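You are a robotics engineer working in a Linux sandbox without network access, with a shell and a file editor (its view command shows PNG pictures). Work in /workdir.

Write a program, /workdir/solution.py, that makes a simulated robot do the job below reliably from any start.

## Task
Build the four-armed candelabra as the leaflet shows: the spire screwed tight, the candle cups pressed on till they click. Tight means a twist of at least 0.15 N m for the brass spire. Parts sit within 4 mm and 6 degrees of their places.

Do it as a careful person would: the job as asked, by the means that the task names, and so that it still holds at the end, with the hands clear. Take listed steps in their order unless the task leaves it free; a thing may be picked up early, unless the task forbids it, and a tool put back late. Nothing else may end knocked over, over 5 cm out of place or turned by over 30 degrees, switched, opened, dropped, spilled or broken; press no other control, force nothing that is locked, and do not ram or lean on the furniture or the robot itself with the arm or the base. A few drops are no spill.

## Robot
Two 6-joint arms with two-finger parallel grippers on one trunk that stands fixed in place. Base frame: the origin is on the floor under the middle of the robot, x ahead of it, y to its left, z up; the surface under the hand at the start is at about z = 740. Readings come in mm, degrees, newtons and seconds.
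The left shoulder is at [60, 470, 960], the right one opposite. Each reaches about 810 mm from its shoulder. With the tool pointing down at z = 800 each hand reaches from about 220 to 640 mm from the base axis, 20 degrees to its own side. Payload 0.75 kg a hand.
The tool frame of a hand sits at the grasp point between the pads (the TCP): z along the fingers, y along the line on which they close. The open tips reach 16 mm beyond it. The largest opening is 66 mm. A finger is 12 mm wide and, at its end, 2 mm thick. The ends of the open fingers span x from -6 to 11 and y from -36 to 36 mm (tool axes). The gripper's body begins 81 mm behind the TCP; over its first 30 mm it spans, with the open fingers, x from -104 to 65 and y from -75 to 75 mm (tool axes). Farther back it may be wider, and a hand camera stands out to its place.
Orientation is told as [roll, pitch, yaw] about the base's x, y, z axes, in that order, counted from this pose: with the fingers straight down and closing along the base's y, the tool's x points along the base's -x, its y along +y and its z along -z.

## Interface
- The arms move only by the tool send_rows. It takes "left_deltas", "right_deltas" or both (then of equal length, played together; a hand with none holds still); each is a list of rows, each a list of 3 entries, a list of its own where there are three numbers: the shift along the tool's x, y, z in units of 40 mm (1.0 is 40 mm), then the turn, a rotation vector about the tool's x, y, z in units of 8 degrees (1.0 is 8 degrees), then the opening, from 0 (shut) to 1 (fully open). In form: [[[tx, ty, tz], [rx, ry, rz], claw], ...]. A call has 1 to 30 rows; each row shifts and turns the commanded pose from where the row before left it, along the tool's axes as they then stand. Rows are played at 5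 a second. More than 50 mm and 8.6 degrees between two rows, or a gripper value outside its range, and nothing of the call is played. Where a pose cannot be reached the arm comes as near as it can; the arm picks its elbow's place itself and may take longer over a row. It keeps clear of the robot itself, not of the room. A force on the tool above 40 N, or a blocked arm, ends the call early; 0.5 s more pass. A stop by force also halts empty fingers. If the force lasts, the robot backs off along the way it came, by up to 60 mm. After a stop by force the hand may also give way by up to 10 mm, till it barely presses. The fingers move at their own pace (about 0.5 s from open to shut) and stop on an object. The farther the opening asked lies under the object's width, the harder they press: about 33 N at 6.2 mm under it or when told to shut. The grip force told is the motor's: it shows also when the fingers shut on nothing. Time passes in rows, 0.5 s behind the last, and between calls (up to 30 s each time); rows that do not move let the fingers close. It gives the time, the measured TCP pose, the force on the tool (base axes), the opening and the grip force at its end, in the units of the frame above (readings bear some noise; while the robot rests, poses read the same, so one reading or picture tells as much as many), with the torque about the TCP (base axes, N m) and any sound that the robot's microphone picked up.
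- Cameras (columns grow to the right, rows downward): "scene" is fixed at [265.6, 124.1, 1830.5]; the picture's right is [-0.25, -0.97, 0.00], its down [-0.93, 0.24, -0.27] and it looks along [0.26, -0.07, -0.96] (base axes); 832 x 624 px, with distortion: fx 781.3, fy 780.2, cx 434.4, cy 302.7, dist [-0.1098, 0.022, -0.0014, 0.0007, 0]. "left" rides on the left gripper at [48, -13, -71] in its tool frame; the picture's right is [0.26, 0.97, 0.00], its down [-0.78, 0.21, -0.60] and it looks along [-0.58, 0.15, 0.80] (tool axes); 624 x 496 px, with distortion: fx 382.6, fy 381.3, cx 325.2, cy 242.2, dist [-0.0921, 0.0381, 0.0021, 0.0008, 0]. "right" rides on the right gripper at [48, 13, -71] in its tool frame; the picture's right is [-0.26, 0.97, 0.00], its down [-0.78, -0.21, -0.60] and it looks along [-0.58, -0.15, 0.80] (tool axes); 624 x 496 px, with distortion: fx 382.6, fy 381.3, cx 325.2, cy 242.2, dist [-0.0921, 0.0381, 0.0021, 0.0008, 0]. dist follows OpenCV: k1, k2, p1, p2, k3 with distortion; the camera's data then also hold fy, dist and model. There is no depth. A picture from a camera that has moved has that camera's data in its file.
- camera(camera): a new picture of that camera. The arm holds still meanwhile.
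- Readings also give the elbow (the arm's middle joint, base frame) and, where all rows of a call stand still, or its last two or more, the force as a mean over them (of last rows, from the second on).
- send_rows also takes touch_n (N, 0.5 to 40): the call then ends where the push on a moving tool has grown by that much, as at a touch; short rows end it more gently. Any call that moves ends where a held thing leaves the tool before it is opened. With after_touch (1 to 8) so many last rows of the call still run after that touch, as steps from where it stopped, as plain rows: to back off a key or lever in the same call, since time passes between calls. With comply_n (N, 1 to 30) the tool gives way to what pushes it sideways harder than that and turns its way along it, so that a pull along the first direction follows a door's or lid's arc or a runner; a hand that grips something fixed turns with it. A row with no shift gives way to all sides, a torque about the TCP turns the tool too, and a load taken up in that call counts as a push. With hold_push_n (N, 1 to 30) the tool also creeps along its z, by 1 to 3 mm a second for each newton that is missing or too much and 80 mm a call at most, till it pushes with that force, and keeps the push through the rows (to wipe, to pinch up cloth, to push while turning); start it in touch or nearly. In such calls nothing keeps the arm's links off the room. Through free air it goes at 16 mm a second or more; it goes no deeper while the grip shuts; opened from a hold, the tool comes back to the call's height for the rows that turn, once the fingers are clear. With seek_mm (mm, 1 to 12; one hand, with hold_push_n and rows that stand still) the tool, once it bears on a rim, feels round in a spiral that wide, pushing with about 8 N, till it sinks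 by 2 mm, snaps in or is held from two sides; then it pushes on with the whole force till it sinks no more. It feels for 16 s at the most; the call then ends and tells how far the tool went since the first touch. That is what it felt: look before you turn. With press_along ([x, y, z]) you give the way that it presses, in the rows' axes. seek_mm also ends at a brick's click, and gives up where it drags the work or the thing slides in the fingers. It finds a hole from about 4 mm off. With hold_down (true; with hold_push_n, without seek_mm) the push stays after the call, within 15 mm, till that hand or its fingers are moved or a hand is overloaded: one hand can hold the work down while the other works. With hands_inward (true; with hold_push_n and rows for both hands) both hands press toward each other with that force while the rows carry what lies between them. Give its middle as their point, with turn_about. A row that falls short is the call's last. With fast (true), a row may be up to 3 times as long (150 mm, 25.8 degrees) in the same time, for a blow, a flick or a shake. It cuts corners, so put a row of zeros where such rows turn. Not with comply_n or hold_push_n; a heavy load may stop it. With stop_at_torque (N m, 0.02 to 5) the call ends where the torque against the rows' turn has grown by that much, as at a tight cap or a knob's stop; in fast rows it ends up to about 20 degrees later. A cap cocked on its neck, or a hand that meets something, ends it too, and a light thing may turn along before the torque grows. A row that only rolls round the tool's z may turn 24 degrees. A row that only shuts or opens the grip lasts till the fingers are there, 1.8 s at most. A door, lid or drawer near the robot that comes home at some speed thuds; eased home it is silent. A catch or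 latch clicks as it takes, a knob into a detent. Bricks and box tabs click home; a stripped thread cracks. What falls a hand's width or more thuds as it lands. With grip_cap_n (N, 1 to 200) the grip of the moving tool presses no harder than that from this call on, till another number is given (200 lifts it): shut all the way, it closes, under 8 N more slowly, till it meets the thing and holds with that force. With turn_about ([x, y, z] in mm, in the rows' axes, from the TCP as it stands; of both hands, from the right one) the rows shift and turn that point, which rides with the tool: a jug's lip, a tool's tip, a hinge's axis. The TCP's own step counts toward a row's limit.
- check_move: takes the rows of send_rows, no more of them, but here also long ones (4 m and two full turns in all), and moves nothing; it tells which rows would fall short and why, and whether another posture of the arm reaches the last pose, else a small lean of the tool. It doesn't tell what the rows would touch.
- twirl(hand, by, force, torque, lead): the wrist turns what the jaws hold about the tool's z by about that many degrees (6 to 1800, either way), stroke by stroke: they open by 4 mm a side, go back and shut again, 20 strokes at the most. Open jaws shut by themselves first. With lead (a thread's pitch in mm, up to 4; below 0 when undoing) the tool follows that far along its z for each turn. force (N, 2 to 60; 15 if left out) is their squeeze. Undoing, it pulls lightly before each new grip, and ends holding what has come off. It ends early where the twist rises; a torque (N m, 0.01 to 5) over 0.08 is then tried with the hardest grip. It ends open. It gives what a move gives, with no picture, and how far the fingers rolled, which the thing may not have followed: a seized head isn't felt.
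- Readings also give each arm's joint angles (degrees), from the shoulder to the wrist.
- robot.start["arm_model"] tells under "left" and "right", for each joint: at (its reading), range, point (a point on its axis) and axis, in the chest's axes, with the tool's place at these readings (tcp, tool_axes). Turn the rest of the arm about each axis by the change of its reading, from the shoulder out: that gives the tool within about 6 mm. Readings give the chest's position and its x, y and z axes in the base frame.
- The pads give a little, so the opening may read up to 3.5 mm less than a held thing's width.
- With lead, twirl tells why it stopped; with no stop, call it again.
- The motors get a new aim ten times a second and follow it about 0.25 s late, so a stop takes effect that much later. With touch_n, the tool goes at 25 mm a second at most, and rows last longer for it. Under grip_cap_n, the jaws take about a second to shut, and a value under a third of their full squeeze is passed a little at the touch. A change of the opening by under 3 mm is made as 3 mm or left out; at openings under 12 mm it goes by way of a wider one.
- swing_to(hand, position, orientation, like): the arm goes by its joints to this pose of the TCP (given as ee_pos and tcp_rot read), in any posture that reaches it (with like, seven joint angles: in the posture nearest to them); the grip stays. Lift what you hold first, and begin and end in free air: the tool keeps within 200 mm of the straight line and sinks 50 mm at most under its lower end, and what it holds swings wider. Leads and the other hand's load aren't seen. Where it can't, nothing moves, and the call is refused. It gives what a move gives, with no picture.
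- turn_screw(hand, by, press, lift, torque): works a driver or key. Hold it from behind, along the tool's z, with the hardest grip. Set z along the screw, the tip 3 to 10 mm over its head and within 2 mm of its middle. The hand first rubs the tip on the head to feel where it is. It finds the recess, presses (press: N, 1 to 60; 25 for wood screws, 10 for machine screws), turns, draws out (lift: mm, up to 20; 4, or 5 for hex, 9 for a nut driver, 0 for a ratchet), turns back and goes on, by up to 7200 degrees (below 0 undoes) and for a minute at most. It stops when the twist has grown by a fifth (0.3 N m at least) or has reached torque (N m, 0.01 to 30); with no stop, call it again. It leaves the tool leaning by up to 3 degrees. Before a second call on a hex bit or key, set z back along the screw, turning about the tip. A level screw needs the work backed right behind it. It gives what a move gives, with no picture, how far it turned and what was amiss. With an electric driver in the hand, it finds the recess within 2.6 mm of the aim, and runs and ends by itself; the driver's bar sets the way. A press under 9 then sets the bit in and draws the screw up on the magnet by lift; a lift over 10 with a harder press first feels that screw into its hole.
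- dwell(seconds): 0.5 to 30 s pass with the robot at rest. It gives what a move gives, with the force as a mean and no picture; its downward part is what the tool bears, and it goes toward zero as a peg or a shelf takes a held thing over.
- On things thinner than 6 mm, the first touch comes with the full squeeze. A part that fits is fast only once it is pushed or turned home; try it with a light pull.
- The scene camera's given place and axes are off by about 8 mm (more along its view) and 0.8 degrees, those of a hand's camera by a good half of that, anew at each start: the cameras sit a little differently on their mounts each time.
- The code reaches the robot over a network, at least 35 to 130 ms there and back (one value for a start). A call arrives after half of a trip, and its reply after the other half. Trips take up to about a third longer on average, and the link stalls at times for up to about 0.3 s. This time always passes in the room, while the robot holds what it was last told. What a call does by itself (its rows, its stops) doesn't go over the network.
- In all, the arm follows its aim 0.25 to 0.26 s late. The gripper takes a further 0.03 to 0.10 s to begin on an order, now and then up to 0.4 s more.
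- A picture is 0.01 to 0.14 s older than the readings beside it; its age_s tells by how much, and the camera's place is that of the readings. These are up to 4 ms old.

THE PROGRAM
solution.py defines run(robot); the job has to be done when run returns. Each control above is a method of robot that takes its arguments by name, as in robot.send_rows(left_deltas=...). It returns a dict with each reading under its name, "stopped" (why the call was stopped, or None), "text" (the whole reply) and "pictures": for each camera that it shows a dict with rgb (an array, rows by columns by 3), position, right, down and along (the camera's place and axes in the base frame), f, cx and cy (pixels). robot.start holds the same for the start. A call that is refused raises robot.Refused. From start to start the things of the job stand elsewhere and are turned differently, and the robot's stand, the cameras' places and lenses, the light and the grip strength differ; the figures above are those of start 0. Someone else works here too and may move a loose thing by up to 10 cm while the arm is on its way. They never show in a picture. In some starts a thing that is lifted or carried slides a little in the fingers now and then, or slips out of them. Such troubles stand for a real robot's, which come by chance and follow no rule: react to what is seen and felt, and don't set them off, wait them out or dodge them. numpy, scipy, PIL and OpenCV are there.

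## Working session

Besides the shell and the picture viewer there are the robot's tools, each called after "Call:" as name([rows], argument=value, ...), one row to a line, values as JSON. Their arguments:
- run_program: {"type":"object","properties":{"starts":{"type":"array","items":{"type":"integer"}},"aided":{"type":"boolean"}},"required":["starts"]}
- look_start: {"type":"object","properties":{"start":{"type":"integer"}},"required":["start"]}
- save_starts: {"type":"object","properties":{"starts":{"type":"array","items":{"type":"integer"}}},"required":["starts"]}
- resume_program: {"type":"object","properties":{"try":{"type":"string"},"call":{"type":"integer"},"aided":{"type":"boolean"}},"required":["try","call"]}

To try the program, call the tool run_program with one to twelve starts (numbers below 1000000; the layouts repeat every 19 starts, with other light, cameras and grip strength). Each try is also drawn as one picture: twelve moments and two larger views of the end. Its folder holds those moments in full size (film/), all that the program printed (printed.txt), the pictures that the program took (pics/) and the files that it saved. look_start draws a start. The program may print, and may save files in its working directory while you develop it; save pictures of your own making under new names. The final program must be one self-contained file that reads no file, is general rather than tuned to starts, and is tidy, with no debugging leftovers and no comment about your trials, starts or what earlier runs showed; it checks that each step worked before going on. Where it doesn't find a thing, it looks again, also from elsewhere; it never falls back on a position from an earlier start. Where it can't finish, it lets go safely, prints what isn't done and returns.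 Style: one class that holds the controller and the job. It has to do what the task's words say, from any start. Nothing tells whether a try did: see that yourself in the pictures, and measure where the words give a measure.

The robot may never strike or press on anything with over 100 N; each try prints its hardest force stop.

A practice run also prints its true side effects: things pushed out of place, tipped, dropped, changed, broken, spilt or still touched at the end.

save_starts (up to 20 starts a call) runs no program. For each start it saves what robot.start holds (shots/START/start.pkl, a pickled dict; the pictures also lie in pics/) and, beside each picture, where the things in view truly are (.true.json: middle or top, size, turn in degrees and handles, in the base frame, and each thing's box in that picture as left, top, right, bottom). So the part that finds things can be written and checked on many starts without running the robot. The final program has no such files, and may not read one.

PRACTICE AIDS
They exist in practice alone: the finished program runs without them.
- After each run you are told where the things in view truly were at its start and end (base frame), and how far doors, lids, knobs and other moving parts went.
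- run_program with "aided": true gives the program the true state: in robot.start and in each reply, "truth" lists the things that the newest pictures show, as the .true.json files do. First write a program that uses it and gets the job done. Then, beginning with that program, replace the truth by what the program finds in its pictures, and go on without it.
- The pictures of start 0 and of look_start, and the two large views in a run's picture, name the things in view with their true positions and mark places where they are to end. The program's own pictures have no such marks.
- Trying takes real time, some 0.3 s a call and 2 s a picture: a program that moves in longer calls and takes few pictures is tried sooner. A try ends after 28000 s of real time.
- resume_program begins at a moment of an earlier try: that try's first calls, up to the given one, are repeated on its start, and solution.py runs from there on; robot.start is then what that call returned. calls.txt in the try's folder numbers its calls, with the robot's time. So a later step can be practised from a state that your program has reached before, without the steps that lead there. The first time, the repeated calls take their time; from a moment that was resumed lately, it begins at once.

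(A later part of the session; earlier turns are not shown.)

```bash
cd /workdir; cat src/m_ctl.py src/z_run.py
```

```text
# ---------------------------------------------------------------- the controller and the job

PARK = rad([0, -20, 100, 0, 80, 0])
SURVEY = rad([[21, -6, 103, 10, 92, 12], [-16, -18, 131, 78, 62, 68], [-8, 9, 90, 64, 40, 105],
              [10, 42, 39, 42, 84, 101], [43, 23, 74, 23, 40, 59], [35, 43, 29, -21, 81, -92],
              [44, 32, 49, -44, 104, -92], [76, 18, 84, -64, 77, -117], [65, 0, 114, -74, 86, -46]])
# Per arm: joint offsets, wrist backlash, then the camera's shift and turn on its mount.
ARM_SPREAD = np.r_[rad([2, 1.5, 1.5, 3, 2, 2, 0.15, 0.15]), [5.0] * 3, rad([0.4] * 3)]
SCENE_SPREAD = np.r_[[12.0] * 3, rad([1.0] * 3)]
# A joint rests off its command by sag (per N m of load) and, against its motion, by friction.
SAG = rad([0, 0.17, 0.15, 0.5, 0.7, 0.5])
COMPLIANCE = rad([0.72, 0.3, 0.28, 1.0, 1.2, 3.0])
FRICTION, LOAD_FRICTION = rad([0.26, 0.10, 0.13, 0.08, 0.08, 0.15]), rad([0, 0.096, 0.096, 0, 0, 0])
# How far a held part may be from where it is thought to be, along and about the tool's axes.
GRIP_SPREAD = np.array([2, 0.5, 2, 0.04, 0.12, 0.04])
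# How much is in doubt about where things are, and how many steps may pass without a part being built in.
NOTHING, SOMETHING, EVERYTHING, PATIENCE = 0, 1, 2, 30


class Trouble(Exception):
    """A step did not work out."""


class CandelabraBuilder:
    """Controls the two arms and builds the candelabra."""

    def __init__(self, robot):
        self.robot, self.reply = robot, robot.start
        self.arms = {}
        for hand in HANDS:
            q = read_joints(self.reply, hand)
            mount = invert(read_pose(self.reply, hand)) @ told_camera_pose(robot.start["pictures"][hand])
            self.arms[hand] = SimpleNamespace(
                q=q, command=q - SAG * gravity_torque(hand, q), mount=mount, errors=np.zeros(len(ARM_SPREAD)),
                lag=np.zeros((2, 6)), usual_lag=np.zeros((2, 6)), rows=np.inf, opening=OPEN, held=None, grip=None, load=0.0)
        self.scene_errors = np.zeros(6)
        self.casts, self.sample_views = dict.fromkeys(HANDS + ("scene",), (0.0, 0.0)), {}
        self.tray = self.leaflet = self.rack = self.site = self.pending = None
        self.furniture, self.parts, self.built = [], [], []
        self.doubt, self.patience, self.faults = NOTHING, PATIENCE, []
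        self.chance = np.random.default_rng(0)

    # ------------------------------------------------------------ readings

    def call(self, control, **arguments):
        self.reply = getattr(self.robot, control)(**arguments)
        self.listen(self.reply)
        for hand, arm in self.arms.items():
            arm.q = read_joints(self.reply, hand)
        return self.reply

    def listen(self, reply):
        """A click tells that the cup in the hand has gone home."""
        for arm in self.arms.values():
            if arm.held and arm.held.kind == "cup" and any(sound in str(reply.get("heard")) for sound in ("snap", "click")):
                arm.held.fast = True
        return reply

    def joint_error(self, hand, q, errors=None):
        """By how much the links lie off the motors' angles q."""
        errors = self.arms[hand].errors if errors is None else errors
        play = np.tanh(gravity_torque(hand, q) / 0.05) * np.r_[0, 0, 0, errors[6:8], 0]
        return errors[:6] + play

    def joints(self, hand):
        return self.arms[hand].q + self.joint_error(hand, self.arms[hand].q)

    def tool(self, hand):
        return forward(hand, self.joints(hand))

    def mount(self, hand, errors=None):
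        arm = self.arms[hand]
        return nudged(arm.mount, (arm.errors if errors is None else errors)[8:])

    def gap(self, hand):
        return self.reply[hand + "_finger_gap"]

    def snap(self, camera):
        """A new picture with its calibrated camera."""
        picture = self.listen(self.robot.camera(camera=camera))["pictures"][camera]
        lens = np.array([[picture["f"], 0, picture["cx"]], [0, picture["fy"], picture["cy"]], [0, 0, 1.0]])
        told = told_camera_pose(picture)
        if camera in HANDS:
            arm = self.arms[camera]
            crept = inverse(camera, told @ invert(arm.mount))
            arm.q = crept if np.abs(crept - arm.q).max() < rad(2) else arm.q
        view = SimpleNamespace(camera=camera, rgb=picture["rgb"], lens=lens, dist=np.array(picture["dist"], float), told=told,
                               motors={h: self.arms[h].q for h in HANDS}, gaps={h: self.gap(h) for h in HANDS}, maps=[])
        self.sample_views[camera] = view
        return self.locate(view)

    def locate(self, view):
        view.joints = {h: q + self.joint_error(h, q) for h, q in view.motors.items()}
        view.tools = {h: forward(h, q) for h, q in view.joints.items()}
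        view.pose = (nudged(view.told, self.scene_errors) if view.camera == "scene"
                     else view.tools[view.camera] @ self.mount(view.camera))
        view.cast = self.casts[view.camera]
        view.blocks = [b for h in HANDS for b in arm_blocks(h, view.joints[h], view.gaps[h])[:2 if h == view.camera else 8]]
        return view

    # ------------------------------------------------------------ motion

    def rest_error(self, hand, q, rising):
        """Where joints come to rest, from their command, after rising or falling to q."""
        torque, lag = gravity_torque(hand, q, self.arms[hand].load), self.arms[hand].lag
        friction = FRICTION + LOAD_FRICTION * np.abs(torque)
        return SAG * torque + np.where(rising, lag[1] - friction, lag[0] + friction)

    def rows_to(self, hand, commands):
        """Rows that take the commanded pose through these joint commands."""
        arm, rows = self.arms[hand], []
        for goal in commands:
            start, whole = arm.command, step_between(forward(hand, arm.command), forward(hand, goal))
            pieces = int(max(norm(whole[:3]) / 46, norm(whole[3:]) / rad(8.2))) + 1
            poses = forward(hand, np.linspace(start, goal, pieces + 1))
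            for a, b in zip(poses, poses[1:]):
                step = step_between(np.eye(4), invert(a) @ b)
                rows.append([(step[:3] / 40).tolist(), (step[3:] / rad(8)).tolist(), arm.opening / OPEN])
            arm.command = goal
        return rows

    def play(self, hand, rows, **options):
        """Plays rows; tells why, if they end early. The command is then taken anew from where the arm stands."""
        arm = self.arms[hand]
        arm.rows += len(rows)
        for first in range(0, len(rows), 30):
            reply = self.call("send_rows", **{hand + "_deltas": rows[first:first + 30]}, **options)
            stopped = reply["stopped"] or "out of reach" in reply["text"] and "a row fell short"
            if stopped:
                arm.command = arm.q - SAG * gravity_torque(hand, arm.q, arm.load)
                arm.rows = self.arms[OTHER[hand]].rows = np.inf
                return stopped
        return None

    def anchor(self, hand):
        """Makes the robot's commanded pose the one reckoned here again, after a stop or after many rows."""
        arm = self.arms[hand]
        if arm.rows > 80 and not arm.held and np.minimum(arm.command - JOINT_MIN, JOINT_MAX - arm.command).min() > rad(8):
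            tool = forward(hand, arm.command)
            angles = Rotation.from_matrix(tool[:3, :3] @ FINGERS_DOWN).as_euler("xyz", degrees=True)
            with suppress(self.robot.Refused):
                reply = self.call("swing_to", hand=hand, position=tool[:3, 3].tolist(), orientation=angles.tolist(),
                                  like=np.insert(np.degrees(arm.command), 2, 0).tolist())
                arm.rows = np.inf if reply["stopped"] else 0

    def follow(self, hand, path, free=True, opening=None):
        """Takes the links through these joint angles, each joint led by its friction, and the fingers then to the opening."""
        arm = self.arms[hand]
        path = np.atleast_2d(path)
        path = path - self.joint_error(hand, path)
        at, error, commands = arm.q, arm.q - arm.command, []
        driven, rising = np.zeros(6, bool), np.zeros(6, bool)
        far = np.abs(path - arm.q).max(0) > rad(6)
        arm.lag = np.where(far, arm.usual_lag, arm.lag)
        for q in path:
            moves = np.abs(q - at) > rad([0.015, 0.015, 0.02, 0.05, 0.04, 0.12])
            rising, driven = np.where(moves, q > at, rising), driven | moves
            error, at = np.where(driven, self.rest_error(hand, q, rising), error), np.where(moves, q, at)
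            commands.append(at - error)
        rows = self.rows_to(hand, commands)
        arm.opening = opening or arm.opening
        stopped = self.play(hand, rows + self.rows_to(hand, commands[-1:] * 2))
        if free and not stopped:
            surprise = np.where(driven, np.clip(arm.q - at, -rad(0.8), rad(0.8)), 0)
            side = (rising.astype(int), np.arange(6))
            arm.lag[side] += 0.5 * surprise
            arm.usual_lag[side] += 0.3 * far * (arm.lag[side] - arm.usual_lag[side])
        return stopped

    def glide(self, hand, goal, pace=12.0, free=True, sway=0.0):
        """Moves the tool along a straight line by pace mm a row; with sway, in a level spiral that wide round the line."""
        start = self.tool(hand)
        step = step_between(start, goal)
        count = int(max(norm(step[:3]) / pace, norm(step[3:]) / rad(5))) + 1
        shares = np.linspace(0, 1, count + 1)[1:]
        reach, angle = sway * np.sin(np.pi * shares**1.3), rad(40) * np.arange(count) + self.chance.uniform(0, 2 * np.pi)
        path = inverse(hand, shift(reach * np.cos(angle), reach * np.sin(angle), 0) @ [nudged(start, step * s) for s in shares])
        if not np.isfinite(path).all() or np.abs(np.diff(path, axis=0, prepend=[self.joints(hand)])).max() > 0.6:
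            raise Trouble("a straight move is out of reach")
        return self.follow(hand, path, free)

    def relax(self, hand):
        """Takes the strain off the joints, so that the arm neither creeps nor springs away."""
        arm = self.arms[hand]
        neutral = (self.rest_error(hand, arm.q, True) + self.rest_error(hand, arm.q, False)) / 2
        self.play(hand, self.rows_to(hand, [arm.q - neutral]))

    def push(self, hand, tool, force):
        """Sets the command so far beyond this pose of the tool that the fingertips press there with this force (N, base axes)."""
        q = inverse(hand, tool)
        q -= self.joint_error(hand, q)
        torque = jacobian(hand, q)[:3].T @ force / 1000
        rising, falling = self.rest_error(hand, q, True), self.rest_error(hand, q, False)
        command = q - (rising + falling + (rising - falling) * np.tanh(torque / 0.3)) / 2 + COMPLIANCE * torque
        return self.play(hand, self.rows_to(hand, [*np.linspace(self.arms[hand].command, command, 4)[1:], command, command]))

    def roll(self, hand, angle, pace=23.0, **options):
        """Rolls the tool round its z till the last joint has this angle, by pace degrees a row."""
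        arm = self.arms[hand]
        change = np.degrees(angle - SIDE[hand] * arm.command[5])
        count = int(abs(change) / pace) + 1
        arm.command = np.r_[arm.command[:5], SIDE[hand] * angle]
        rows = [[[0, 0, 0], [0, 0, by / 8], arm.opening / OPEN] for by in [change / count] * count + [0, 0]]
        return self.play(hand, rows, **options)

    def settle(self, hand, goal, within=1.0, tries=3):
        """Corrects the tool till it is that near to the goal; returns how near it came."""
        for attempt in range(tries + 1):
            step = step_between(self.tool(hand), goal)
            miss = max(norm(step[:3]), 40 * norm(step[3:]))
            if miss < within or attempt == tries or self.glide(hand, goal):
                return miss

    def sweep(self, hand, corners):
        """Goes by the joints through these postures, easing in and out. An empty hand opens at the end."""
        self.anchor(hand)
        route = np.vstack([self.joints(hand), corners])
        fine = np.concatenate([np.linspace(a, b, 40, endpoint=False) for a, b in zip(route, route[1:])] + [route[-1:]])
        poses = forward(hand, fine)
        steps = np.array([step_between(a, b) for a, b in zip(poses, poses[1:])])
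        cost = np.max([norm(steps[:, :3]) / 42, norm(steps[:, 3:]) / rad(7.8),
                       np.abs(np.diff(fine, axis=0)).max(1) / rad(9)], 0)
        along = np.r_[0, np.cumsum(cost + 1e-9)]
        ease = min(0.45, along[-1] / 3)
        marks = np.r_[np.linspace(ease, along[-1] - ease, int(along[-1] - 2 * ease) + 2), along[-1]]
        path = np.column_stack([np.interp(marks, along, fine[:, j]) for j in range(6)])
        return self.follow(hand, path, opening=None if self.arms[hand].held else OPEN)

    # ------------------------------------------------------------ calibration

    def calibrate(self, views):
        """Finds the joints' offsets and the cameras' true places from marks that the views share."""
        size = len(ARM_SPREAD)
        share = {"left": slice(0, size), "right": slice(size, 2 * size), "scene": slice(2 * size, None)}

        def camera_at(view, errors):
            if view.camera == "scene":
                return nudged(view.told, errors)
            hand, q = view.camera, view.motors[view.camera]
            return forward(hand, q + self.joint_error(hand, q, errors)) @ self.mount(hand, errors)

        result = adjust_bundle(views, lambda errors: np.array([camera_at(v, errors[share[v.camera]]) for v in views]),
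                               np.r_[ARM_SPREAD, ARM_SPREAD, SCENE_SPREAD])
        for hand in HANDS:
            self.arms[hand].errors = result.errors[share[hand]]
        self.scene_errors = result.errors[share["scene"]]
        self.casts = {camera: colour_cast([v for v in views if v.camera == camera]) for camera in share}
        for view in views:
            self.locate(view)
        return result


def run(robot):
    CandelabraBuilder(robot).build()
```

```bash
cd /workdir; sed -n 1,380p src/o_job.py
```

```text
    # ------------------------------------------------------------ going and looking

    def moved(self, hand, stopped):
        """Makes sure that a move has ended freely, with the load still in the hand."""
        arm = self.arms[hand]
        if arm.held and self.gap(hand) < 0.6 * arm.width - 2:
            part, arm.held, arm.load = arm.held, None, 0.0
            part.pose = rested(part.kind, self.tool(hand) @ arm.grip, self.tray)
            self.forget(part)
            if self.gap(hand) > 2:
                self.back_off(hand)
            raise Trouble(f"the {part.kind} has slipped out")
        if stopped:
            self.doubt = EVERYTHING
            raise Trouble(f"the {hand} arm was stopped: {stopped}")

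    def forget(self, part, doubt=SOMETHING):
        """Notes that a part has to be looked for, and with it whatever sat on it."""
        part.sure, part.failures, self.doubt = False, part.failures + 1, max(self.doubt, doubt)
        if part is self.pending:
            self.pending, self.built = None, self.built[:-1]
            for rider in self.built[1:]:
                rider.sure = any(norm(seat[:2, 3] - rider.pose[:2, 3]) < 15 for seat in self.seats(rider.kind))
            self.built = [p for p in self.built if p.sure]

    def lose(self, part, how):
        self.forget(part)
        raise Trouble(f"the {part.kind} {how}")

    def go(self, hand, goal):
        """Takes the arm to a posture if there is a free way; tells whether there was."""
        path = self.route(hand, goal) if np.isfinite(goal).all() else None
        if path is not None:
            self.moved(hand, self.sweep(hand, path))
        return path is not None

    def park(self, hand):
        return np.abs(self.joints(hand) - PARK).max() < 0.1 or self.go(hand, PARK)

    def travel(self, hand, tool):
        """Takes the tool to a pose, with the other arm out of the way."""
        self.park(OTHER[hand])
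        if not self.go(hand, inverse(hand, tool)):
            raise Trouble(f"the {hand} arm has no free way")

    def look(self, hand, points, eyes=(), **wishes):
        """A view of the points from another side than from these eyes; an empty list if none can be had."""
        for q in self.viewpoints(hand, points, eyes, **wishes):
            if self.go(hand, q):
                return [self.snap(hand)]
        return []

    def eye(self, hand, tool):
        return (tool @ self.mount(hand))[:3, 3]

    def survey(self):
        """Pictures of the whole table from all cameras."""
        views = []
        for hand in HANDS:
            self.park(OTHER[hand])
            for q in SURVEY[spare_room(self.room(), hand, SURVEY, OPEN, COARSE_PROBES) > 14]:
                views += [self.snap(hand)] if self.go(hand, q) else []
            self.park(hand)
        return [self.snap("scene")] + views

    def look_around(self, place):
        """Pictures of a place on the table from all sides that can be reached."""
        views, points = [], place + lattice([-40, 0, 40], [-40, 0, 40], [10])
        for hand in HANDS:
            self.park(OTHER[hand])
            for _ in range(3):
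                views += self.look(hand, points, [v.pose[:3, 3] for v in views], ranges=(270, 340), heights=(35, 50, 65, 80))
            self.park(hand)
        return [self.snap("scene")] + views

    # ------------------------------------------------------------ knowing where things are

    def missing(self):
        return {kind: count - sum(p.kind == kind and p.sure for p in self.parts) for kind, count in COUNT.items()}

    def metal(self, views, low=TABLE_LOW, high=TABLE_HIGH):
        """The volume of metal that the views show, without the leaflet's print."""
        volume = metal_volume(views, low, high)
        cells = np.argwhere(volume)
        x, y, z = carry(invert(self.leaflet), low + cells * CELL).T
        volume[tuple(cells[(x > 0.57 * z - 4) & (np.abs(y) < 230) | (over_floor(self.tray, low + cells * CELL) < -1)].T)] = 0
        return volume

    def search_seats(self, views):
        """Looks whether a lost part of the kind that is due has ended on its seat."""
        for part in [p for p in self.parts if not p.sure and p.hand and p.kind in SEATS and p.kind == self.due()]:
            heights, cover = np.arange(PROUD.get(part.kind, 0), SEATS[part.kind][2], 8), cover_of(self.standing())
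            for seat in [] if self.pending else self.open_seats(part.kind):
                seen = max((judge(part.kind, seat @ shift(0, 0, z), views, cover, self.tray, (5, 3, 2)) for z in heights),
                           key=lambda p: p.merit)
                miss = step_between(nearest_like(part.kind, seat, seen.pose), seen.pose)
                if seen.merit > 0.62 and norm(miss[:2]) < 5 and norm(miss[3:5]) < 0.2:
                    part.pose, part.sure = seen.pose, True
                    self.await_check(part, invert(self.built[0].pose) @ nearest_like(part.kind, seat, seen.pose))
                    break

    def search(self, views, least=LEAST_MERIT, low=TABLE_LOW, high=TABLE_HIGH):
        """Looks for the parts whose places are not known. Returns the place of most of the metal that is left over."""
        self.search_seats(views)
        volume, known = self.metal(views, low, high), self.standing()
        for found in find_parts(views, self.missing(), volume, low, known, self.tray, least):
            missed = [p for p in self.parts if p.kind == found.kind and not p.sure]
            if missed:
                part = min(missed, key=lambda p: norm(p.pose[:3, 3] - found.pose[:3, 3]))
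                part.pose, part.sure = found.pose, True
            else:
                self.parts.append(SimpleNamespace(kind=found.kind, pose=found.pose, sure=True, failures=0, hand=None,
                                                  fast=found.kind not in PROUD))
        rest = ndimage.uniform_filter(np.abs(volume).sum(2), 15)
        return np.r_[low[:2] + CELL * np.array(np.unravel_index(rest.argmax(), rest.shape)), TABLE]

    def search_near(self, place, least):
        reach = np.array([140, 140, 200])
        self.search(self.look_around(place), least, np.maximum(TABLE_LOW, place - reach), np.minimum(TABLE_HIGH, place + reach))

    def search_all(self, views):
        """Searches the whole table, and looks more closely wherever metal is left over while a part is missing."""
        for least in (0.7, 0.62, LEAST_MERIT):
            place = self.search(views, least)
            if not any(self.missing().values()):
                break
            views += self.look_around(place)
        else:
            self.search(views)

    def place_tray(self, views):
        self.tray = find_tray(views)
        self.furniture, self.rack.pose = furniture(self.tray, self.leaflet), self.tray @ RACK_PLACE

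    def take_stock(self):
        """Finds lost parts near where they were; failing that, checks everything against new views of the table."""
        for part in [p for p in self.parts if not p.sure] * (self.doubt == SOMETHING):
            if not part.sure:
                self.search_near(part.pose[:3, 3], 0.75)
        if self.doubt == EVERYTHING or not all(p.sure for p in self.parts):
            views = self.survey()
            self.place_tray(views)
            if self.built:
                self.find_work(views)
            for part in self.loose():
                seen = judge(part.kind, part.pose, views, cover_of(self.standing(part)), self.tray, (5, 3, 2))
                part.pose, part.sure = seen.pose, seen.merit > 0.7
            self.search_all(views)
        self.parts, self.doubt = [p for p in self.parts if p.sure], NOTHING

    def refit(self, part, views):
        """Fits a loose part to new views; returns by how many mm it was off. It counts as lost if they don't show it."""
        cover, before = cover_of(self.standing(part)), part.pose
        fits = [judge(part.kind, before, views, cover, self.tray, spans, 220) for spans in ((3, 2, 1.5), (9, 7, 5, 3, 2, 1.5))]
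        best = max(fits, key=lambda p: p.merit)
        best = max([best] + [judge(part.kind, pose, views, cover, self.tray, (3, 2, 1.5), 220) for pose in look_alikes(best)[1:]],
                   key=lambda p: p.merit * (1.03 if p is best else 1))
        if min(best.merit, judge(part.kind, best.pose, views[-1:], cover, self.tray, (1.5,), 400).merit) < LEAST_MERIT / 2:
            self.lose(part, "is not where it was")
        part.pose = nearest_like(part.kind, best.pose, before)
        return norm(carry(part.pose, SHAPES[part.kind].inner) - carry(before, SHAPES[part.kind].inner)).max()

    def follow_work(self, views, parts, others=()):
        """Fits upright parts that hang together to new views; returns the views as the fit has placed their cameras."""
        shape, pose = joint_shape(parts), facing(self.tray[:3, 2], parts[0].pose[:3, 0], parts[0].pose[:3, 3])
        still, pushed = (fit([belief(shape, pose, (4, 4, 1.5, 0.004, 0.004, 0.02), pose), *map(copy, others)], views, spans,
                             cover_of([]), [0.2] + [1.5] * (len(views) - 1), 400) for spans in ((3, 2, 2), (9, 6, 3, 2)))
        work = pushed if pushed.support > 1.1 * still.support else still
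        if work.support < LEAST_SUPPORT:
            self.doubt = EVERYTHING
            raise Trouble(f"the {parts[0].kind} is not where it was")
        move_together(parts, work.pose)
        return work.views

    def find_work(self, views):
        """Finds the candelabra in views of the whole table, wherever it has been moved."""
        foot, shape = self.built[0].pose, joint_shape(self.built)
        places = [p[:2, 3] - foot[:2, 3] for p in propose("foot", self.metal(views), TABLE_LOW, 1)]
        guesses = [foot] + [shift(*place, 0) @ foot @ turn(2, yaw) for place in places for yaw in rad(np.arange(0, 360, 15))]
        fits = [fit([belief(shape, pose, (6, 6, 1.5, 0.004, 0.004, 0.1), pose)], best_views(views, shape, pose, 6), (10, 6, 3, 2),
                    cover_of([])) for pose in guesses]
        move_together(self.built, max(fits, key=lambda b: b.support * (1.25 if b is fits[0] else 1)).pose)

    def held_belief(self, hand, slip=np.zeros(6)):
        """Where the held part is; it can slide along the pads and turn, most easily about the line on which they close."""
        arm, pads = self.arms[hand], shift(PAD_MIDDLE, 0, 8)
        pivot = self.tool(hand) @ pads
        return belief(SHAPES[arm.held.kind], pivot @ nudged(np.eye(4), slip) @ invert(pads) @ arm.grip, GRIP_SPREAD, pivot)

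    def regard(self, hand, views):
        """Finds how the held part sits in the fingers, where it may have slid or swung; returns by how many mm."""
        arm, cover, before = self.arms[hand], cover_of(self.standing()), self.arms[hand].grip
        slips = [np.zeros(6), *self.chance.normal(size=(20, 6)) * GRIP_SPREAD * ([2.5, 1, 2.5, 1, 3.5, 1] if arm.firm else [3, 3, 3, 7, 4, 7])]
        fits = [fit([self.held_belief(hand, slip)], views, (7, 5, 3, 2, 1.5), cover, [0.2] + [1.5] * (len(views) - 1)) for slip in slips]
        best = max(fits, key=lambda b: b.support * min(1, b.count / (fits[0].count + 1)) * (1.25 if b is fits[0] else 1))
        arm.held.pose = best.pose
        arm.grip, points = invert(self.tool(hand)) @ best.pose, best.shape.inner
        return norm(carry(nearest_like(arm.held.kind, arm.grip, before), points) - carry(before, points)).max()

    def inspect(self, hand):
        """Looks how the held part sits, from the side too if it seems to have moved far; returns by how many mm."""
        arm, views = self.arms[hand], [self.snap(hand)]
        before, slip = arm.grip, self.regard(hand, views)
        if slip > 6:
            views += self.look(OTHER[hand], carry(arm.held.pose, SHAPES[arm.held.kind].inner), [views[0].pose[:3, 3]])
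            arm.grip = before
            slip = self.regard(hand, views)
            self.park(OTHER[hand])
        return slip

    def check_slip(self, hand, slip):
        if slip > 6:
            raise Trouble(f"the {self.arms[hand].held.kind} has shifted in the fingers")

    # ------------------------------------------------------------ taking and setting down

    def grip(self, hand, opening):
        arm = self.arms[hand]
        arm.opening = opening
        return self.play(hand, self.rows_to(hand, [arm.command] * 4))

    def take(self, part, move, plan):
        """Looks at a part, planning anew if it lies otherwise than thought, and grips it. Returns the hand."""
        views, shape = [], SHAPES[part.kind]
        for _ in range(4):
            hand, hover = move.hand, part.pose @ move.grasp @ shift(0, 0, -HOVER)
            self.park(OTHER[hand])
            views = views or self.look(hand, carry(part.pose, shape.inner), [self.eye(hand, hover)])
            self.travel(hand, hover)
            views.append(self.snap(hand))
            if self.refit(part, views) < 2.5:
                break
            move = plan()
            if not move:
                raise Trouble(f"the {part.kind} cannot be taken as it lies")
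        else:
            self.lose(part, "does not lie still")
        self.close_on(part, move)
        return hand

    def close_on(self, part, move):
        """Moves in on a part from just before it, and grips it as planned."""
        hand, arm, tool = move.hand, self.arms[move.hand], part.pose @ move.grasp
        arm.grip, arm.firm, arm.opening, arm.release = invert(move.grasp), move.firm, move.opening, move.opening
        self.moved(hand, self.glide(hand, tool @ shift(0, 0, -24)))
        self.settle(hand, tool @ shift(0, 0, -24), 1.5, 1)
        self.moved(hand, self.glide(hand, tool, 6, free=False))
        self.grip(hand, 0)
        if not (0.7 if arm.firm else 0.5) * move.width - 1 < self.gap(hand) < move.width + 3.5:
            self.grip(hand, arm.release)
            self.glide(hand, tool @ shift(0, 0, -HOVER))
            self.lose(part, "was missed by the fingers")
        arm.held, arm.load, arm.width, part.hand = part, MASS[part.kind], min(move.width, self.gap(hand) + 3), hand

    def lift(self, hand):
        self.moved(hand, self.glide(hand, shift(0, 0, LIFT) @ self.tool(hand), 7, free=False))
        self.inspect(hand)

    def back_off(self, hand):
        """Opens the fingers and draws them back."""
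        tool = self.tool(hand)
        self.relax(hand)
        self.grip(hand, self.arms[hand].release)
        self.moved(hand, self.glide(hand, tool @ shift(0, 0, -HOVER), 7, free=False))

    def let_go(self, hand):
        arm = self.arms[hand]
        arm.held.pose, arm.held, arm.load = self.tool(hand) @ arm.grip, None, 0.0
        self.back_off(hand)

    def set_down(self, hand, pose):
        """Sets the held part down in this pose, on the table or in the rack."""
        arm = self.arms[hand]
        part = arm.held
        if part.kind == "arm" and pose[2, 2] > 0.99 and norm(pose[:2, 3] - self.rack.pose[:2, 3]) < 80:
            pose = self.put_on(hand, pose, TENON, [self.rack]) @ turn(1, DROOP)
        else:
            self.travel(hand, shift(0, 0, LIFT - 10) @ pose @ invert(arm.grip))
            self.check_slip(hand, self.inspect(hand))
            tool = nearest_like(part.kind, pose, part.pose) @ invert(arm.grip)
            self.moved(hand, self.glide(hand, shift(0, 0, 8) @ tool, 8))
            self.moved(hand, self.glide(hand, shift(0, 0, -2.5) @ tool, 3, free=False))
            pose = rested(part.kind, self.tool(hand) @ arm.grip, self.tray)
        self.let_go(hand)
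        part.pose = pose

    def put_aside(self, hand):
        part = self.arms[hand].held
        move = self.plan_aside(part)
        if not move:
            raise Trouble(f"the {part.kind} cannot be set down")
        self.set_down(hand, move.end)
        if not move.steady:
            self.forget(part)

    def shove(self, part, hand, tool, slide):
        """Comes down behind a part and pushes it along the table, till the stroke ends or the part jams."""
        self.moved(hand, self.glide(hand, shift(0, 0, 28) @ tool))
        self.settle(hand, shift(0, 0, 28) @ tool, 1.5, 1)
        self.forget(part, EVERYTHING)
        for share in np.linspace(0, 1, int(norm(slide) / 25) + 2):
            goal = shift(*share * slide) @ tool
            self.moved(hand, self.glide(hand, goal, 6, free=False))
            if norm(self.tool(hand)[:3, 3] - goal[:3, 3]) > 10:
                break
        part.pose = shift(*share * slide) @ part.pose
        self.moved(hand, self.glide(hand, shift(0, 0, HOVER) @ self.tool(hand), 7, free=False))

    def push_nearer(self, part):
        """Pushes a part toward a shoulder with the fingertips; tells whether there was a way to."""
        stroke = self.plan_push(part)
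        if stroke:
            hand, tool, slide = stroke
            self.travel(hand, shift(0, 0, HOVER) @ tool)
            self.grip(hand, PUSHING_GAP)
            self.shove(part, hand, tool, slide)
        return bool(stroke)

    def rake_nearer(self, part):
        """Sweeps a part beyond the fingers' reach toward a shoulder with a scroll arm; tells whether there was a way to."""
        move = self.plan_rake(part, [p for p in self.loose("arm") if p is not part and not self.covered(p)])
        if not move:
            return False
        rake = move.rake
        hand = self.take(rake, move, lambda: self.plan_rake(part, [rake]))
        self.lift(hand)
        move = self.plan_rake(part, [rake])
        if not move:
            raise Trouble(f"the scroll arm, as it is held, does not reach behind the {part.kind}")
        self.travel(hand, shift(0, 0, HOVER) @ move.end @ move.grasp)
        self.check_slip(hand, self.inspect(hand))
        self.shove(part, hand, move.end @ invert(self.arms[hand].grip), move.slide)
        return True

    # ------------------------------------------------------------ putting a part on its seat

    def sight(self, hand, seat, slide, hosts):
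        """Measures the held part and the mouth of its seat (a pose on the first host) with both hands' cameras.

        Returns the goal: the seat as it lies to the hand."""
        arm, views = self.arms[hand], [self.snap(hand), self.snap(OTHER[hand])]
        self.check_slip(hand, self.regard(hand, views))
        held = self.held_belief(hand)
        self.follow_work(views, hosts, [held])
        frame, cover = hosts[0].pose, cover_of(self.standing())
        mouth = seat @ shift(0, 0, 0 if arm.held.kind == "arm" else slide)
        shape = solid([cropped(moved(SHAPES[p.kind], invert(frame) @ p.pose), mouth[:3, 3], MOUTH_RANGE) for p in hosts],
                      rod=hosts[0].kind == "foot")
        near = belief(shape, frame, (2, 2, 1.5, 0.015, 0.015, 0.015), frame @ mouth)
        fit([near, held], views, (5, 3, 2, 1.5, 1), cover[norm(cover - near.pivot[:3, 3]) > MOUTH_RANGE + 6], [0.2, 1.5], 300)
        arm.grip = invert(self.tool(hand)) @ held.pose
        if SEATS[arm.held.kind][0] == "arm" and near.support < 1.25 * LEAST_SUPPORT and near.count > 40:
            self.doubt_scroll_arm(near.pivot[:3, 3])
        return near.pose @ seat if SHAPES[arm.held.kind].folds else nearest_like(arm.held.kind, near.pose @ seat, held.pose)

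    def doubt_scroll_arm(self, pin):
        """Has the scroll arm whose pin should be at this place checked again, as if it had just been put on."""
        part = min((p for p in self.built if p.kind == "arm"), key=lambda p: norm((p.pose @ shift(PIN, 0, 0))[:3, 3] - pin))
        self.built = [p for p in self.built if p is not part]
        self.await_check(part, part.seat)
        raise Trouble("the pin of a scroll arm is not seen")

    def height_over(self, hand, goal):
        """Where the held part's leading end is, in the axes of its goal."""
        arm = self.arms[hand]
        end = shift(0, 0, -TENON * (arm.held.kind == "arm"))
        return (invert(goal @ end) @ self.tool(hand) @ arm.grip @ end)[:3, 3]

    def watch(self, hand, goal, slide, eyes):
        """Brings the other hand's camera to where it sees the seat's mouth, from another side than these eyes."""
        arm, helper = self.arms[hand], OTHER[hand]
        way = goal @ shift(0, 0, np.linspace(0, slide, 4)) @ invert(arm.grip)
        blocks = [b for tool in [*way, way[0] @ shift(0, 0, -HOVER)] for b in arm_blocks(hand, inverse(hand, tool), OPEN)[:7]]
        mouth = carry(goal, lattice([-5, 5], [-5, 5], np.array([-3, 4, 11]) + (0 if arm.held.kind == "arm" else slide)))
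        places = self.viewpoints(helper, mouth, eyes + [self.eye(hand, self.tool(hand))] * 2, heights=(8, 20, 35),
                                 avoid=[block_obstacle(*b) for b in blocks if np.isfinite(b[1]).all()])
        any(self.go(helper, q) for q in places)
        eyes.append(self.eye(helper, self.tool(helper)))

    def cross_sight(self, hand, seat, slide, hosts, eyes):
```

```bash
cd /workdir; sed -n 381,760p src/o_job.py
```

```text
        """Sights the seat from a second side too, as one eye misjudges distance. Returns the seat, mended for that eye."""
        goal = self.sight(hand, seat, slide, hosts)
        self.watch(hand, goal, slide, eyes)
        first = goal[:3, :3] @ self.height_over(hand, goal)
        goal = self.sight(hand, seat, slide, hosts)
        rays, second = unit(np.array(eyes[-2:]) - goal[:3, 3]), goal[:3, :3] @ self.height_over(hand, goal)
        depths = np.linalg.solve(rays @ rays.T + 0.04 * np.eye(2), rays @ (first - second))
        return invert(hosts[0].pose) @ shift(*-depths[1] * rays[1]) @ hosts[0].pose @ seat

    def enter(self, hand, seat, slide, hosts):
        """Pecks lightly at the seat's mouth with the held part, first straight and then circling.

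        Returns the goal, and whether the part is seen to be in."""
        arm = self.arms[hand]
        for peck in range(3):
            for _ in range(3):
                goal = self.sight(hand, seat, slide, hosts)
                near = norm(self.height_over(hand, goal) - [0, 0, slide + 4.5]) < 3
                self.settle(hand, goal @ shift(0, 0, slide + 4.5) @ invert(arm.grip))
                self.moved(hand, None)
                if near:
                    break
            tool = goal @ shift(0, 0, slide - PECK) @ invert(arm.grip)
            self.moved(hand, self.glide(hand, tool, 0.4 if peck else 3, free=False, sway=2.0 if peck else 0))
            goal = self.sight(hand, seat, slide, hosts)
            x, y, z = self.height_over(hand, goal)
            if z < slide - min(PECK, slide - PROUD.get(arm.held.kind, 0)) / 2 and np.hypot(x, y) < 3.5:
                return goal, True
            self.withdraw(hand, goal, slide + 5)
        return goal, False

    def withdraw(self, hand, goal, height):
        """Draws the held part up along its seat's axis, to this height at least."""
        rise = max(height - self.height_over(hand, goal)[2], 4)
        self.moved(hand, self.glide(hand, shift(*rise * goal[:3, 2]) @ self.tool(hand), 6, free=False))

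    def slide_on(self, hand, goal, slide):
        """Lowers the held part along its seat's axis, feeling about where it catches."""
        arm, caught = self.arms[hand], 0
        proud = PROUD.get(arm.held.kind, 0)
        while caught < 9:
            height = self.height_over(hand, goal)[2]
            aim = max(height - (5 if caught else 9 if height > slide - 22 else 36), proud - 3)
            angle, reach = 2.4 * caught, np.interp(caught, [1, 2, 8], [0, 1, 2.2])
            twist = rad(dict(hub=1.8, arm=0.7).get(arm.held.kind, 0) * caught) * (-1) ** caught
            target = goal @ shift(reach * np.cos(angle), reach * np.sin(angle), aim) @ turn(2, twist)
            self.moved(hand, self.glide(hand, target @ invert(arm.grip), 3 if height - aim < 10 else 6, free=False))
            reached = self.height_over(hand, goal)[2]
            if reached < proud + max(2.5, slide / 10) and aim < proud + 1:
                break
            caught = caught + 1 if reached > aim + 2.5 else 0

    def press(self, hand, goal):
        """Presses the held cup down, harder and harder, till it clicks or gives way."""
        arm = self.arms[hand]
        for force in range(7, 22, 3):
            tool = goal @ shift(0, 0, PROUD["cup"] - 3) @ invert(arm.grip)
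            stopped, (x, y, z) = self.push(hand, tool, -force * goal[:3, 2]), self.height_over(hand, goal)
            if stopped or arm.held.fast or np.hypot(x, y) > 6 or z < -9:
                break
        self.relax(hand)
        self.moved(hand, None)

    def is_on(self, hand, goal, slide):
        """Whether the held part is so far down its seat that it stays there when it is let go."""
        part = self.arms[hand].held
        if part.kind == "cup" and part.fast:
            return True
        self.regard(hand, [self.snap(hand), self.snap(OTHER[hand])])
        x, y, z = self.height_over(hand, goal)
        return np.hypot(x, y) < 8 and z < max(0.4 * slide, min(slide - 1, 15))

    def drive_home(self, hand, goal, slide):
        """Takes the held part down its seat, and a cup on till it clicks."""
        self.slide_on(hand, goal, slide)
        if not self.arms[hand].held.fast and self.arms[hand].held.kind == "cup":
            self.press(hand, goal)

    def put_on(self, hand, goal, slide, hosts):
        """Slides the held part onto its seat, while the other hand watches from the side. Returns where it went."""
        arm, seat, eyes = self.arms[hand], invert(hosts[0].pose) @ goal, []
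        part = arm.held
        self.travel(hand, goal @ shift(0, 0, slide + 12) @ invert(arm.grip))
        try:
            for attempt in range(2):
                self.watch(hand, goal, slide, eyes)
                tricky = attempt or part.failures or part.kind == "arm"
                aim = self.cross_sight(hand, seat, slide, hosts, eyes) if tricky else seat
                goal, entered = self.enter(hand, aim, slide, hosts)
                if entered:
                    self.drive_home(hand, goal, slide)
                    if self.is_on(hand, goal, slide):
                        return goal
                self.withdraw(hand, goal, slide + 12)
        except Trouble:
            if arm.held and self.is_on(hand, goal, slide):
                return goal
            if arm.held:
                part.failures += 1
                self.withdraw(hand, goal, slide + 16)
            raise
        part.failures, arm.firm = part.failures + 1, False
        raise Trouble(f"the {part.kind} does not go on")

    def twist(self, hand):
        """The torque that is read against a clockwise roll of the tool, friction included."""
        return -np.dot(self.reply[hand + "_ft_torque"], self.tool(hand)[:3, 2])

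    def screw(self, hand, goal):
        """Turns the spire, which the hand holds on the rod's tip, stroke by stroke till it is tight.

        Long strokes run it down till the twist rises. Short ones then tighten it as far as the pads hold."""
        arm, friction, snug, firm = self.arms[hand], [], False, 0
        height, spire = np.clip(self.height_over(hand, goal)[2], 0, THREAD), arm.held
        spire.pose, arm.held, arm.load = goal @ shift(0, 0, height), None, 0.0
        try:
            self.park(OTHER[hand])
            for stroke in range(24):
                start, twists = SIDE[hand] * arm.q[5], []
                for step in range(1, 5) if snug else ():
                    self.roll(hand, start + rad(3.5) * step)
                    twists.append(self.twist(hand) - np.mean(friction))
                snug = np.mean(twists[1:]) > TIGHT / 2 if snug else bool(self.roll(hand, STROKE, 11, stop_at_torque=0.12))
                firm += bool(twists) and np.sort(twists)[-2] > TIGHT + 0.02
                height = max(0, height - (SIDE[hand] * arm.q[5] - start) / (2 * np.pi) * PITCH)
                self.relax(hand)
                self.grip(hand, SPIRE_OPENING)
                if firm == 3:
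                    break
                self.moved(hand, self.roll(hand, rad(7) * (stroke % 3) - STROKE))
                friction.append(-self.twist(hand))
                self.anchor(hand)
                spire.pose = self.seats("spire")[0] @ shift(0, 0, height)
                self.follow_work([self.snap(hand)], self.built)
                tool = nearest_like("spire", spire.pose @ shift(0, 0, 19.5 - height) @ turn(0, np.pi), self.tool(hand))
                self.settle(hand, tool @ shift(-2 * snug, 0, 0), 0.7)
                self.relax(hand)
                self.grip(hand, 0)
                if self.gap(hand) < 14:
                    break
        finally:
            spire.fast = firm > 0
            self.grip(hand, SPIRE_OPENING)
            self.glide(hand, self.tool(hand) @ shift(0, 0, -HOVER - 12), 7, free=False)

    def await_check(self, part, seat):
        """Counts a part as built in at this pose on the foot, till a look tells whether it is home."""
        self.pending, part.seat, part.tries = part, seat, 0
        self.built.append(part)

    def release(self, hand, goal):
        return self.screw(hand, goal) if self.arms[hand].held.kind == "spire" else self.let_go(hand)

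    def install(self, hand, goal, slide):
        seat = invert(self.built[0].pose) @ goal
        goal = self.put_on(hand, goal, slide, self.built)
        self.await_check(self.arms[hand].held, seat)
        self.release(hand, goal)

    def measure_seat(self, part, views):
        """Fits the part that was put on last. Returns how far over its seat it is, which is infinite if it isn't there."""
        shape, hosts, spread = SHAPES[part.kind], self.built[:-1], (1.5, 1.5, 4, 0.04, 0.04, 0.04)
        views = self.follow_work(views, hosts, [belief(shape, part.pose, spread)])
        home = hosts[0].pose @ part.seat
        guesses = [part.pose, home, facing(home[:3, 2], part.pose[:3, 0], home[:3, 3])]
        seen = max((fit([belief(shape, pose, spread)], views, (6, 4, 3, 2), cover_of(hosts), budget=300) for pose in guesses),
                   key=lambda b: b.support)
        there = seen.support > LEAST_SUPPORT and filled(shape, seen.pose, seen.views, cover_of(hosts), PAINT[part.kind]) > 0.5
        part.pose = seen.pose
        return abs((invert(home) @ seen.pose)[2, 3]) if there else np.inf

    def rework(self, part, goal):
        """Takes hold of a part on its seat again, by the grasp that is best there, and drives it home."""
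        move = self.plan_move(part, goal[None], 10, regrasp=False)
        if move:
            self.travel(move.hand, part.pose @ move.grasp @ shift(0, 0, -HOVER))
            self.close_on(part, move)
            try:
                self.drive_home(move.hand, nearest_like(part.kind, goal, part.pose), SEATS[part.kind][2])
            finally:
                if self.arms[move.hand].held:
                    self.release(move.hand, goal)

    def secure(self, part):
        """Sees whether the part that was put on last is home and fast. If not, takes hold of it again to make it so."""
        hand, points = part.hand, carry(part.pose, SHAPES[part.kind].inner)
        away = norm(points - self.tool(hand)[:3, 3]).min() > 2 * HOVER
        views = (away and self.look(hand, points) or [self.snap(hand)]) + [self.snap(OTHER[hand])]
        off = self.measure_seat(part, views)
        if off > 2.5:
            views += self.look(OTHER[hand], points, [v.pose[:3, 3] for v in views], heights=(8, 20, 35))
            off = self.measure_seat(part, views)
        clicked, goal = part.kind == "cup" and part.fast, self.built[0].pose @ part.seat
        if off == np.inf and not clicked:
            self.lose(part, "has not stayed on its seat")
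        part.fast |= part.kind == "cup" and part.tries > 0 and off < 2.5
        if not (clicked or part.fast and off < 2.5 or part.tries == 3):
            part.tries += 1
            return self.rework(part, goal)
        self.faults += [f"the {part.kind} sits {off:.0f} mm off its seat"] * int(off > 4 and not clicked)
        seat = nearest_like(part.kind, min(self.seats(part.kind), key=lambda s: norm(s[:3, 3] - goal[:3, 3])), part.pose)
        spin = step_between(seat, part.pose)[3:] * dict(arm=[1, 1, 1], hub=[0, 0, 1]).get(part.kind, 0)
        part.pose, self.pending = nudged(seat, np.r_[0, 0, 0, spin]), None

    # ------------------------------------------------------------ the steps

    def loose(self, *kinds):
        """The parts, of these kinds or of any, that are yet to be built in and whose places are known."""
        return [p for p in self.standing(self.rack, *self.built) if p.sure and p.kind in (kinds or COUNT)]

    def seats(self, kind):
        host, seats, _ = SEATS[kind]
        return [p.pose @ seat for p in self.built if p.kind == host for seat in seats]

    def open_seats(self, kind):
        """The seats that wait for a part of this kind, the farthest from the side where such parts lie first."""
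        seats = [s for s in self.seats(kind) if all(p.kind != kind or norm(p.pose[:2, 3] - s[:2, 3]) > 15 for p in self.built)]
        return sorted(seats, key=lambda seat: -remoteness(kind, seat))

    def covered(self, part):
        """Whether another part lies on this one."""
        others = [shape_obstacle(SHAPES[p.kind], p.pose) for p in self.loose() if p is not part]
        rising = carry(shift(0, 0, np.arange(8, LIFT, 3)) @ part.pose, SHAPES[part.kind].cloud[:, :3])
        return np.sum(distances(others, rising).min(0) < 1) > 12

    def free_up(self, parts):
        """Takes up one of these parts, or else a neighbour, by whatever grasp there is, or brings it into better reach."""
        def apart(a, b):
            return distance_to_shape(SHAPES[a.kind], a.pose, carry(b.pose, SHAPES[b.kind].cloud[:, :3])).min()
        near = [p for p in self.loose() if p.kind != "foot" and any(p is not q and apart(p, q) < FAR for q in parts)]
        for part in sorted([p for p in parts if p.kind != "foot"] + near, key=lambda p: 2 * self.covered(p) + p.failures // 3):
            def plan():
                ways = [rough for rough in (False, True) if self.plan_take(part, self.room(part), rough)]
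                return next(filter(None, (self.plan_aside(part, rough) for rough in ways)), None)
            move, far, awkward = plan(), is_far(part), not self.plan_take(part, self.furniture)
            if awkward and (not move or far and part.failures % 3 < 2) and self.push_nearer(part):
                return
            if awkward and far and (not move or part.failures > 2) and self.rake_nearer(part):
                return
            if move:
                part.failures += 1
                return self.lift(self.take(part, move, plan))
        self.doubt, self.patience = EVERYTHING, self.patience - PATIENCE // 4
        raise Trouble(f"no {parts[0].kind} can be taken")

    def gather(self):
        """Brings a cup or pan that no grasp reaches nearer, while there is still a scroll arm to rake with; tells whether it did."""
        stranded = [p for p in self.loose("pan", "cup") if is_far(p) and p.failures < 3
                    and not any(self.plan_take(p, self.furniture, rough) for rough in (False, True))]
        return any(self.push_nearer(part) or self.rake_nearer(part) for part in stranded)

    def stand_foot(self):
        """Clears a way for the foot, which is too heavy to lift, and slides it to the site."""
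        foot = self.loose("foot")[0]
        way, blockers = np.linspace(foot.pose[:2, 3], self.site[:2, 3], 12), []
        for part in self.loose(*SEATS):
            apart = norm(carry(part.pose, SHAPES[part.kind].cloud[:, :3])[:, None, :2] - way).min(0)
            blockers += [part] * int(part.failures < 3 and (apart[-1] < 105 or apart.min() < min(68, apart[0] - 3)))
        move = None if blockers else self.plan_drag(foot, self.site)
        if not move:
            return self.free_up(blockers or [foot])
        hand = self.take(foot, move, lambda: self.plan_drag(foot, self.site))
        arm = self.arms[hand]
        goal = nearest_like("foot", self.site, foot.pose) @ invert(arm.grip)
        try:
            self.moved(hand, self.glide(hand, goal, 6, free=False))
            behind = step_between(self.tool(hand), goal) * [1, 1, 0, 0, 0, 0]
            self.moved(hand, self.glide(hand, nudged(goal, np.clip(behind, -30, 30)), 6, free=False))
        finally:
            if arm.held:
                self.let_go(hand)
        views = [self.snap(hand)]
        views += self.look(OTHER[hand], carry(foot.pose, SHAPES["foot"].inner), [views[0].pose[:3, 3]], ranges=(250, 300))
        seen = fit([belief(SHAPES["foot"], foot.pose, (8, 8, 5, 0.1, 0.1, 0.02), foot.pose)], views, (14, 9, 5, 3, 2),
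                   cover_of(self.standing(foot)), [0.2] + [1.5] * (len(views) - 1), 400)
        if seen.support < LEAST_SUPPORT:
            self.lose(foot, "is not where it was left")
        foot.pose, foot.failures = seen.pose, foot.failures + 1
        off = step_between(nearest_like("foot", self.site, foot.pose), foot.pose)
        if norm(off[3:5]) < rad(3) and (norm(off[:2]) < 18 and abs(off[5]) < rad(15) or foot.failures > 3):
            foot.pose = facing(self.site[:3, 2], foot.pose[:3, 0], foot.pose[:3, 3])
            self.built.append(foot)

    def fetch(self, kind, rise):
        """Takes up a part of this kind for the next seat: one that is easy to bring there, and harder to bring elsewhere."""
        parts, seats = [p for p in self.loose(kind) if not self.covered(p)], self.open_seats(kind)
        for least, seat in product((-12, -26), seats):
            best, move, part = -np.inf, None, None
            for regrasp in (False, True):
                for candidate in parts:
                    bonus = remoteness(kind, candidate.pose) / 70
                    better = self.plan_move(candidate, seat[None], rise, max(best - bonus, least), regrasp)
                    best, move, part = (better.score + bonus, better, candidate) if better else (best, move, part)
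            if move:
                return self.lift(self.take(part, move, lambda: self.plan_move(part, seat[None], rise)))
        return self.free_up(self.loose(kind))

    def deliver(self, hand, slide):
        """Brings the held part to a seat, or to a place where it can be taken better."""
        part = self.arms[hand].held
        for seat in self.open_seats(part.kind):
            move = self.plan_move(part, seat[None], slide + 12)
            if move:
                return self.set_down(hand, move.end) if move.goal is None else self.install(hand, move.end, slide)
        return self.put_aside(hand)

    def advance(self):
        """Does the next thing that brings the job nearer to its end."""
        hand, kind = next((hand for hand in HANDS if self.arms[hand].held), None), self.due()
        if self.site is None:
            self.get_ready()
        elif hand and (self.doubt or self.arms[hand].held.kind != kind):
            self.put_aside(hand)
        elif hand:
            self.deliver(hand, SEATS[kind][2])
        elif self.doubt:
            self.take_stock()
        elif self.pending:
            self.secure(self.pending)
        elif not self.loose(kind):
            self.doubt, self.patience = EVERYTHING, self.patience - PATIENCE // 3
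        elif kind == "foot":
            self.stand_foot()
        elif kind != "arm" or not self.gather():
            self.fetch(kind, SEATS[kind][2] + 12)

    def get_ready(self):
        """Calibrates the robot and finds the tray, the leaflet and the parts."""
        for hand in HANDS:
            self.moved(hand, self.sweep(hand, [PARK]))
        views = self.survey()
        self.leaflet, self.rack = find_leaflet(self.calibrate(views).marks), SimpleNamespace(kind="rack", sure=True)
        self.place_tray(views)
        place = (self.tray @ shift(-TRAY_HALF[0] - 88, 10 - self.tray[1, 3], 0))[:3, 3]
        self.parts, self.site = [self.rack], facing(self.tray[:3, 2], np.array([1.0, 0, 0]), place)
        self.search_all(views)

    def to_do(self):
        """How many parts of each kind are yet to be built in, in the leaflet's order."""
        left = {kind: count - sum(p.kind == kind and p is not self.pending for p in self.built) for kind, count in COUNT.items()}
        return {kind: count for kind, count in left.items() if count}

    def due(self):
        return next(iter(self.to_do()), None)

    def attempt(self, step, *arguments):
        try:
            step(*arguments)
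        except (Trouble, ValueError, self.robot.Refused) as trouble:
            print(trouble)

    def build(self):
        """Does the whole job, and tells what is left undone if it cannot."""
        while self.due() and self.patience > 0:
            before = self.to_do()
            self.attempt(self.advance)
            self.patience = self.patience - 1 if self.to_do() == before else PATIENCE
        for hand in HANDS:
            for _ in range(3):
                self.attempt(self.put_aside if self.arms[hand].held else self.park, hand)
        self.faults += [f"{count} x {kind} not built in" for kind, count in self.to_do().items()]
        self.faults += [f"the {p.kind} is not fast" for p in self.built if not p.fast]
        print("Not done: " + "; ".join(self.faults) if self.faults else "The candelabra is built.")
```

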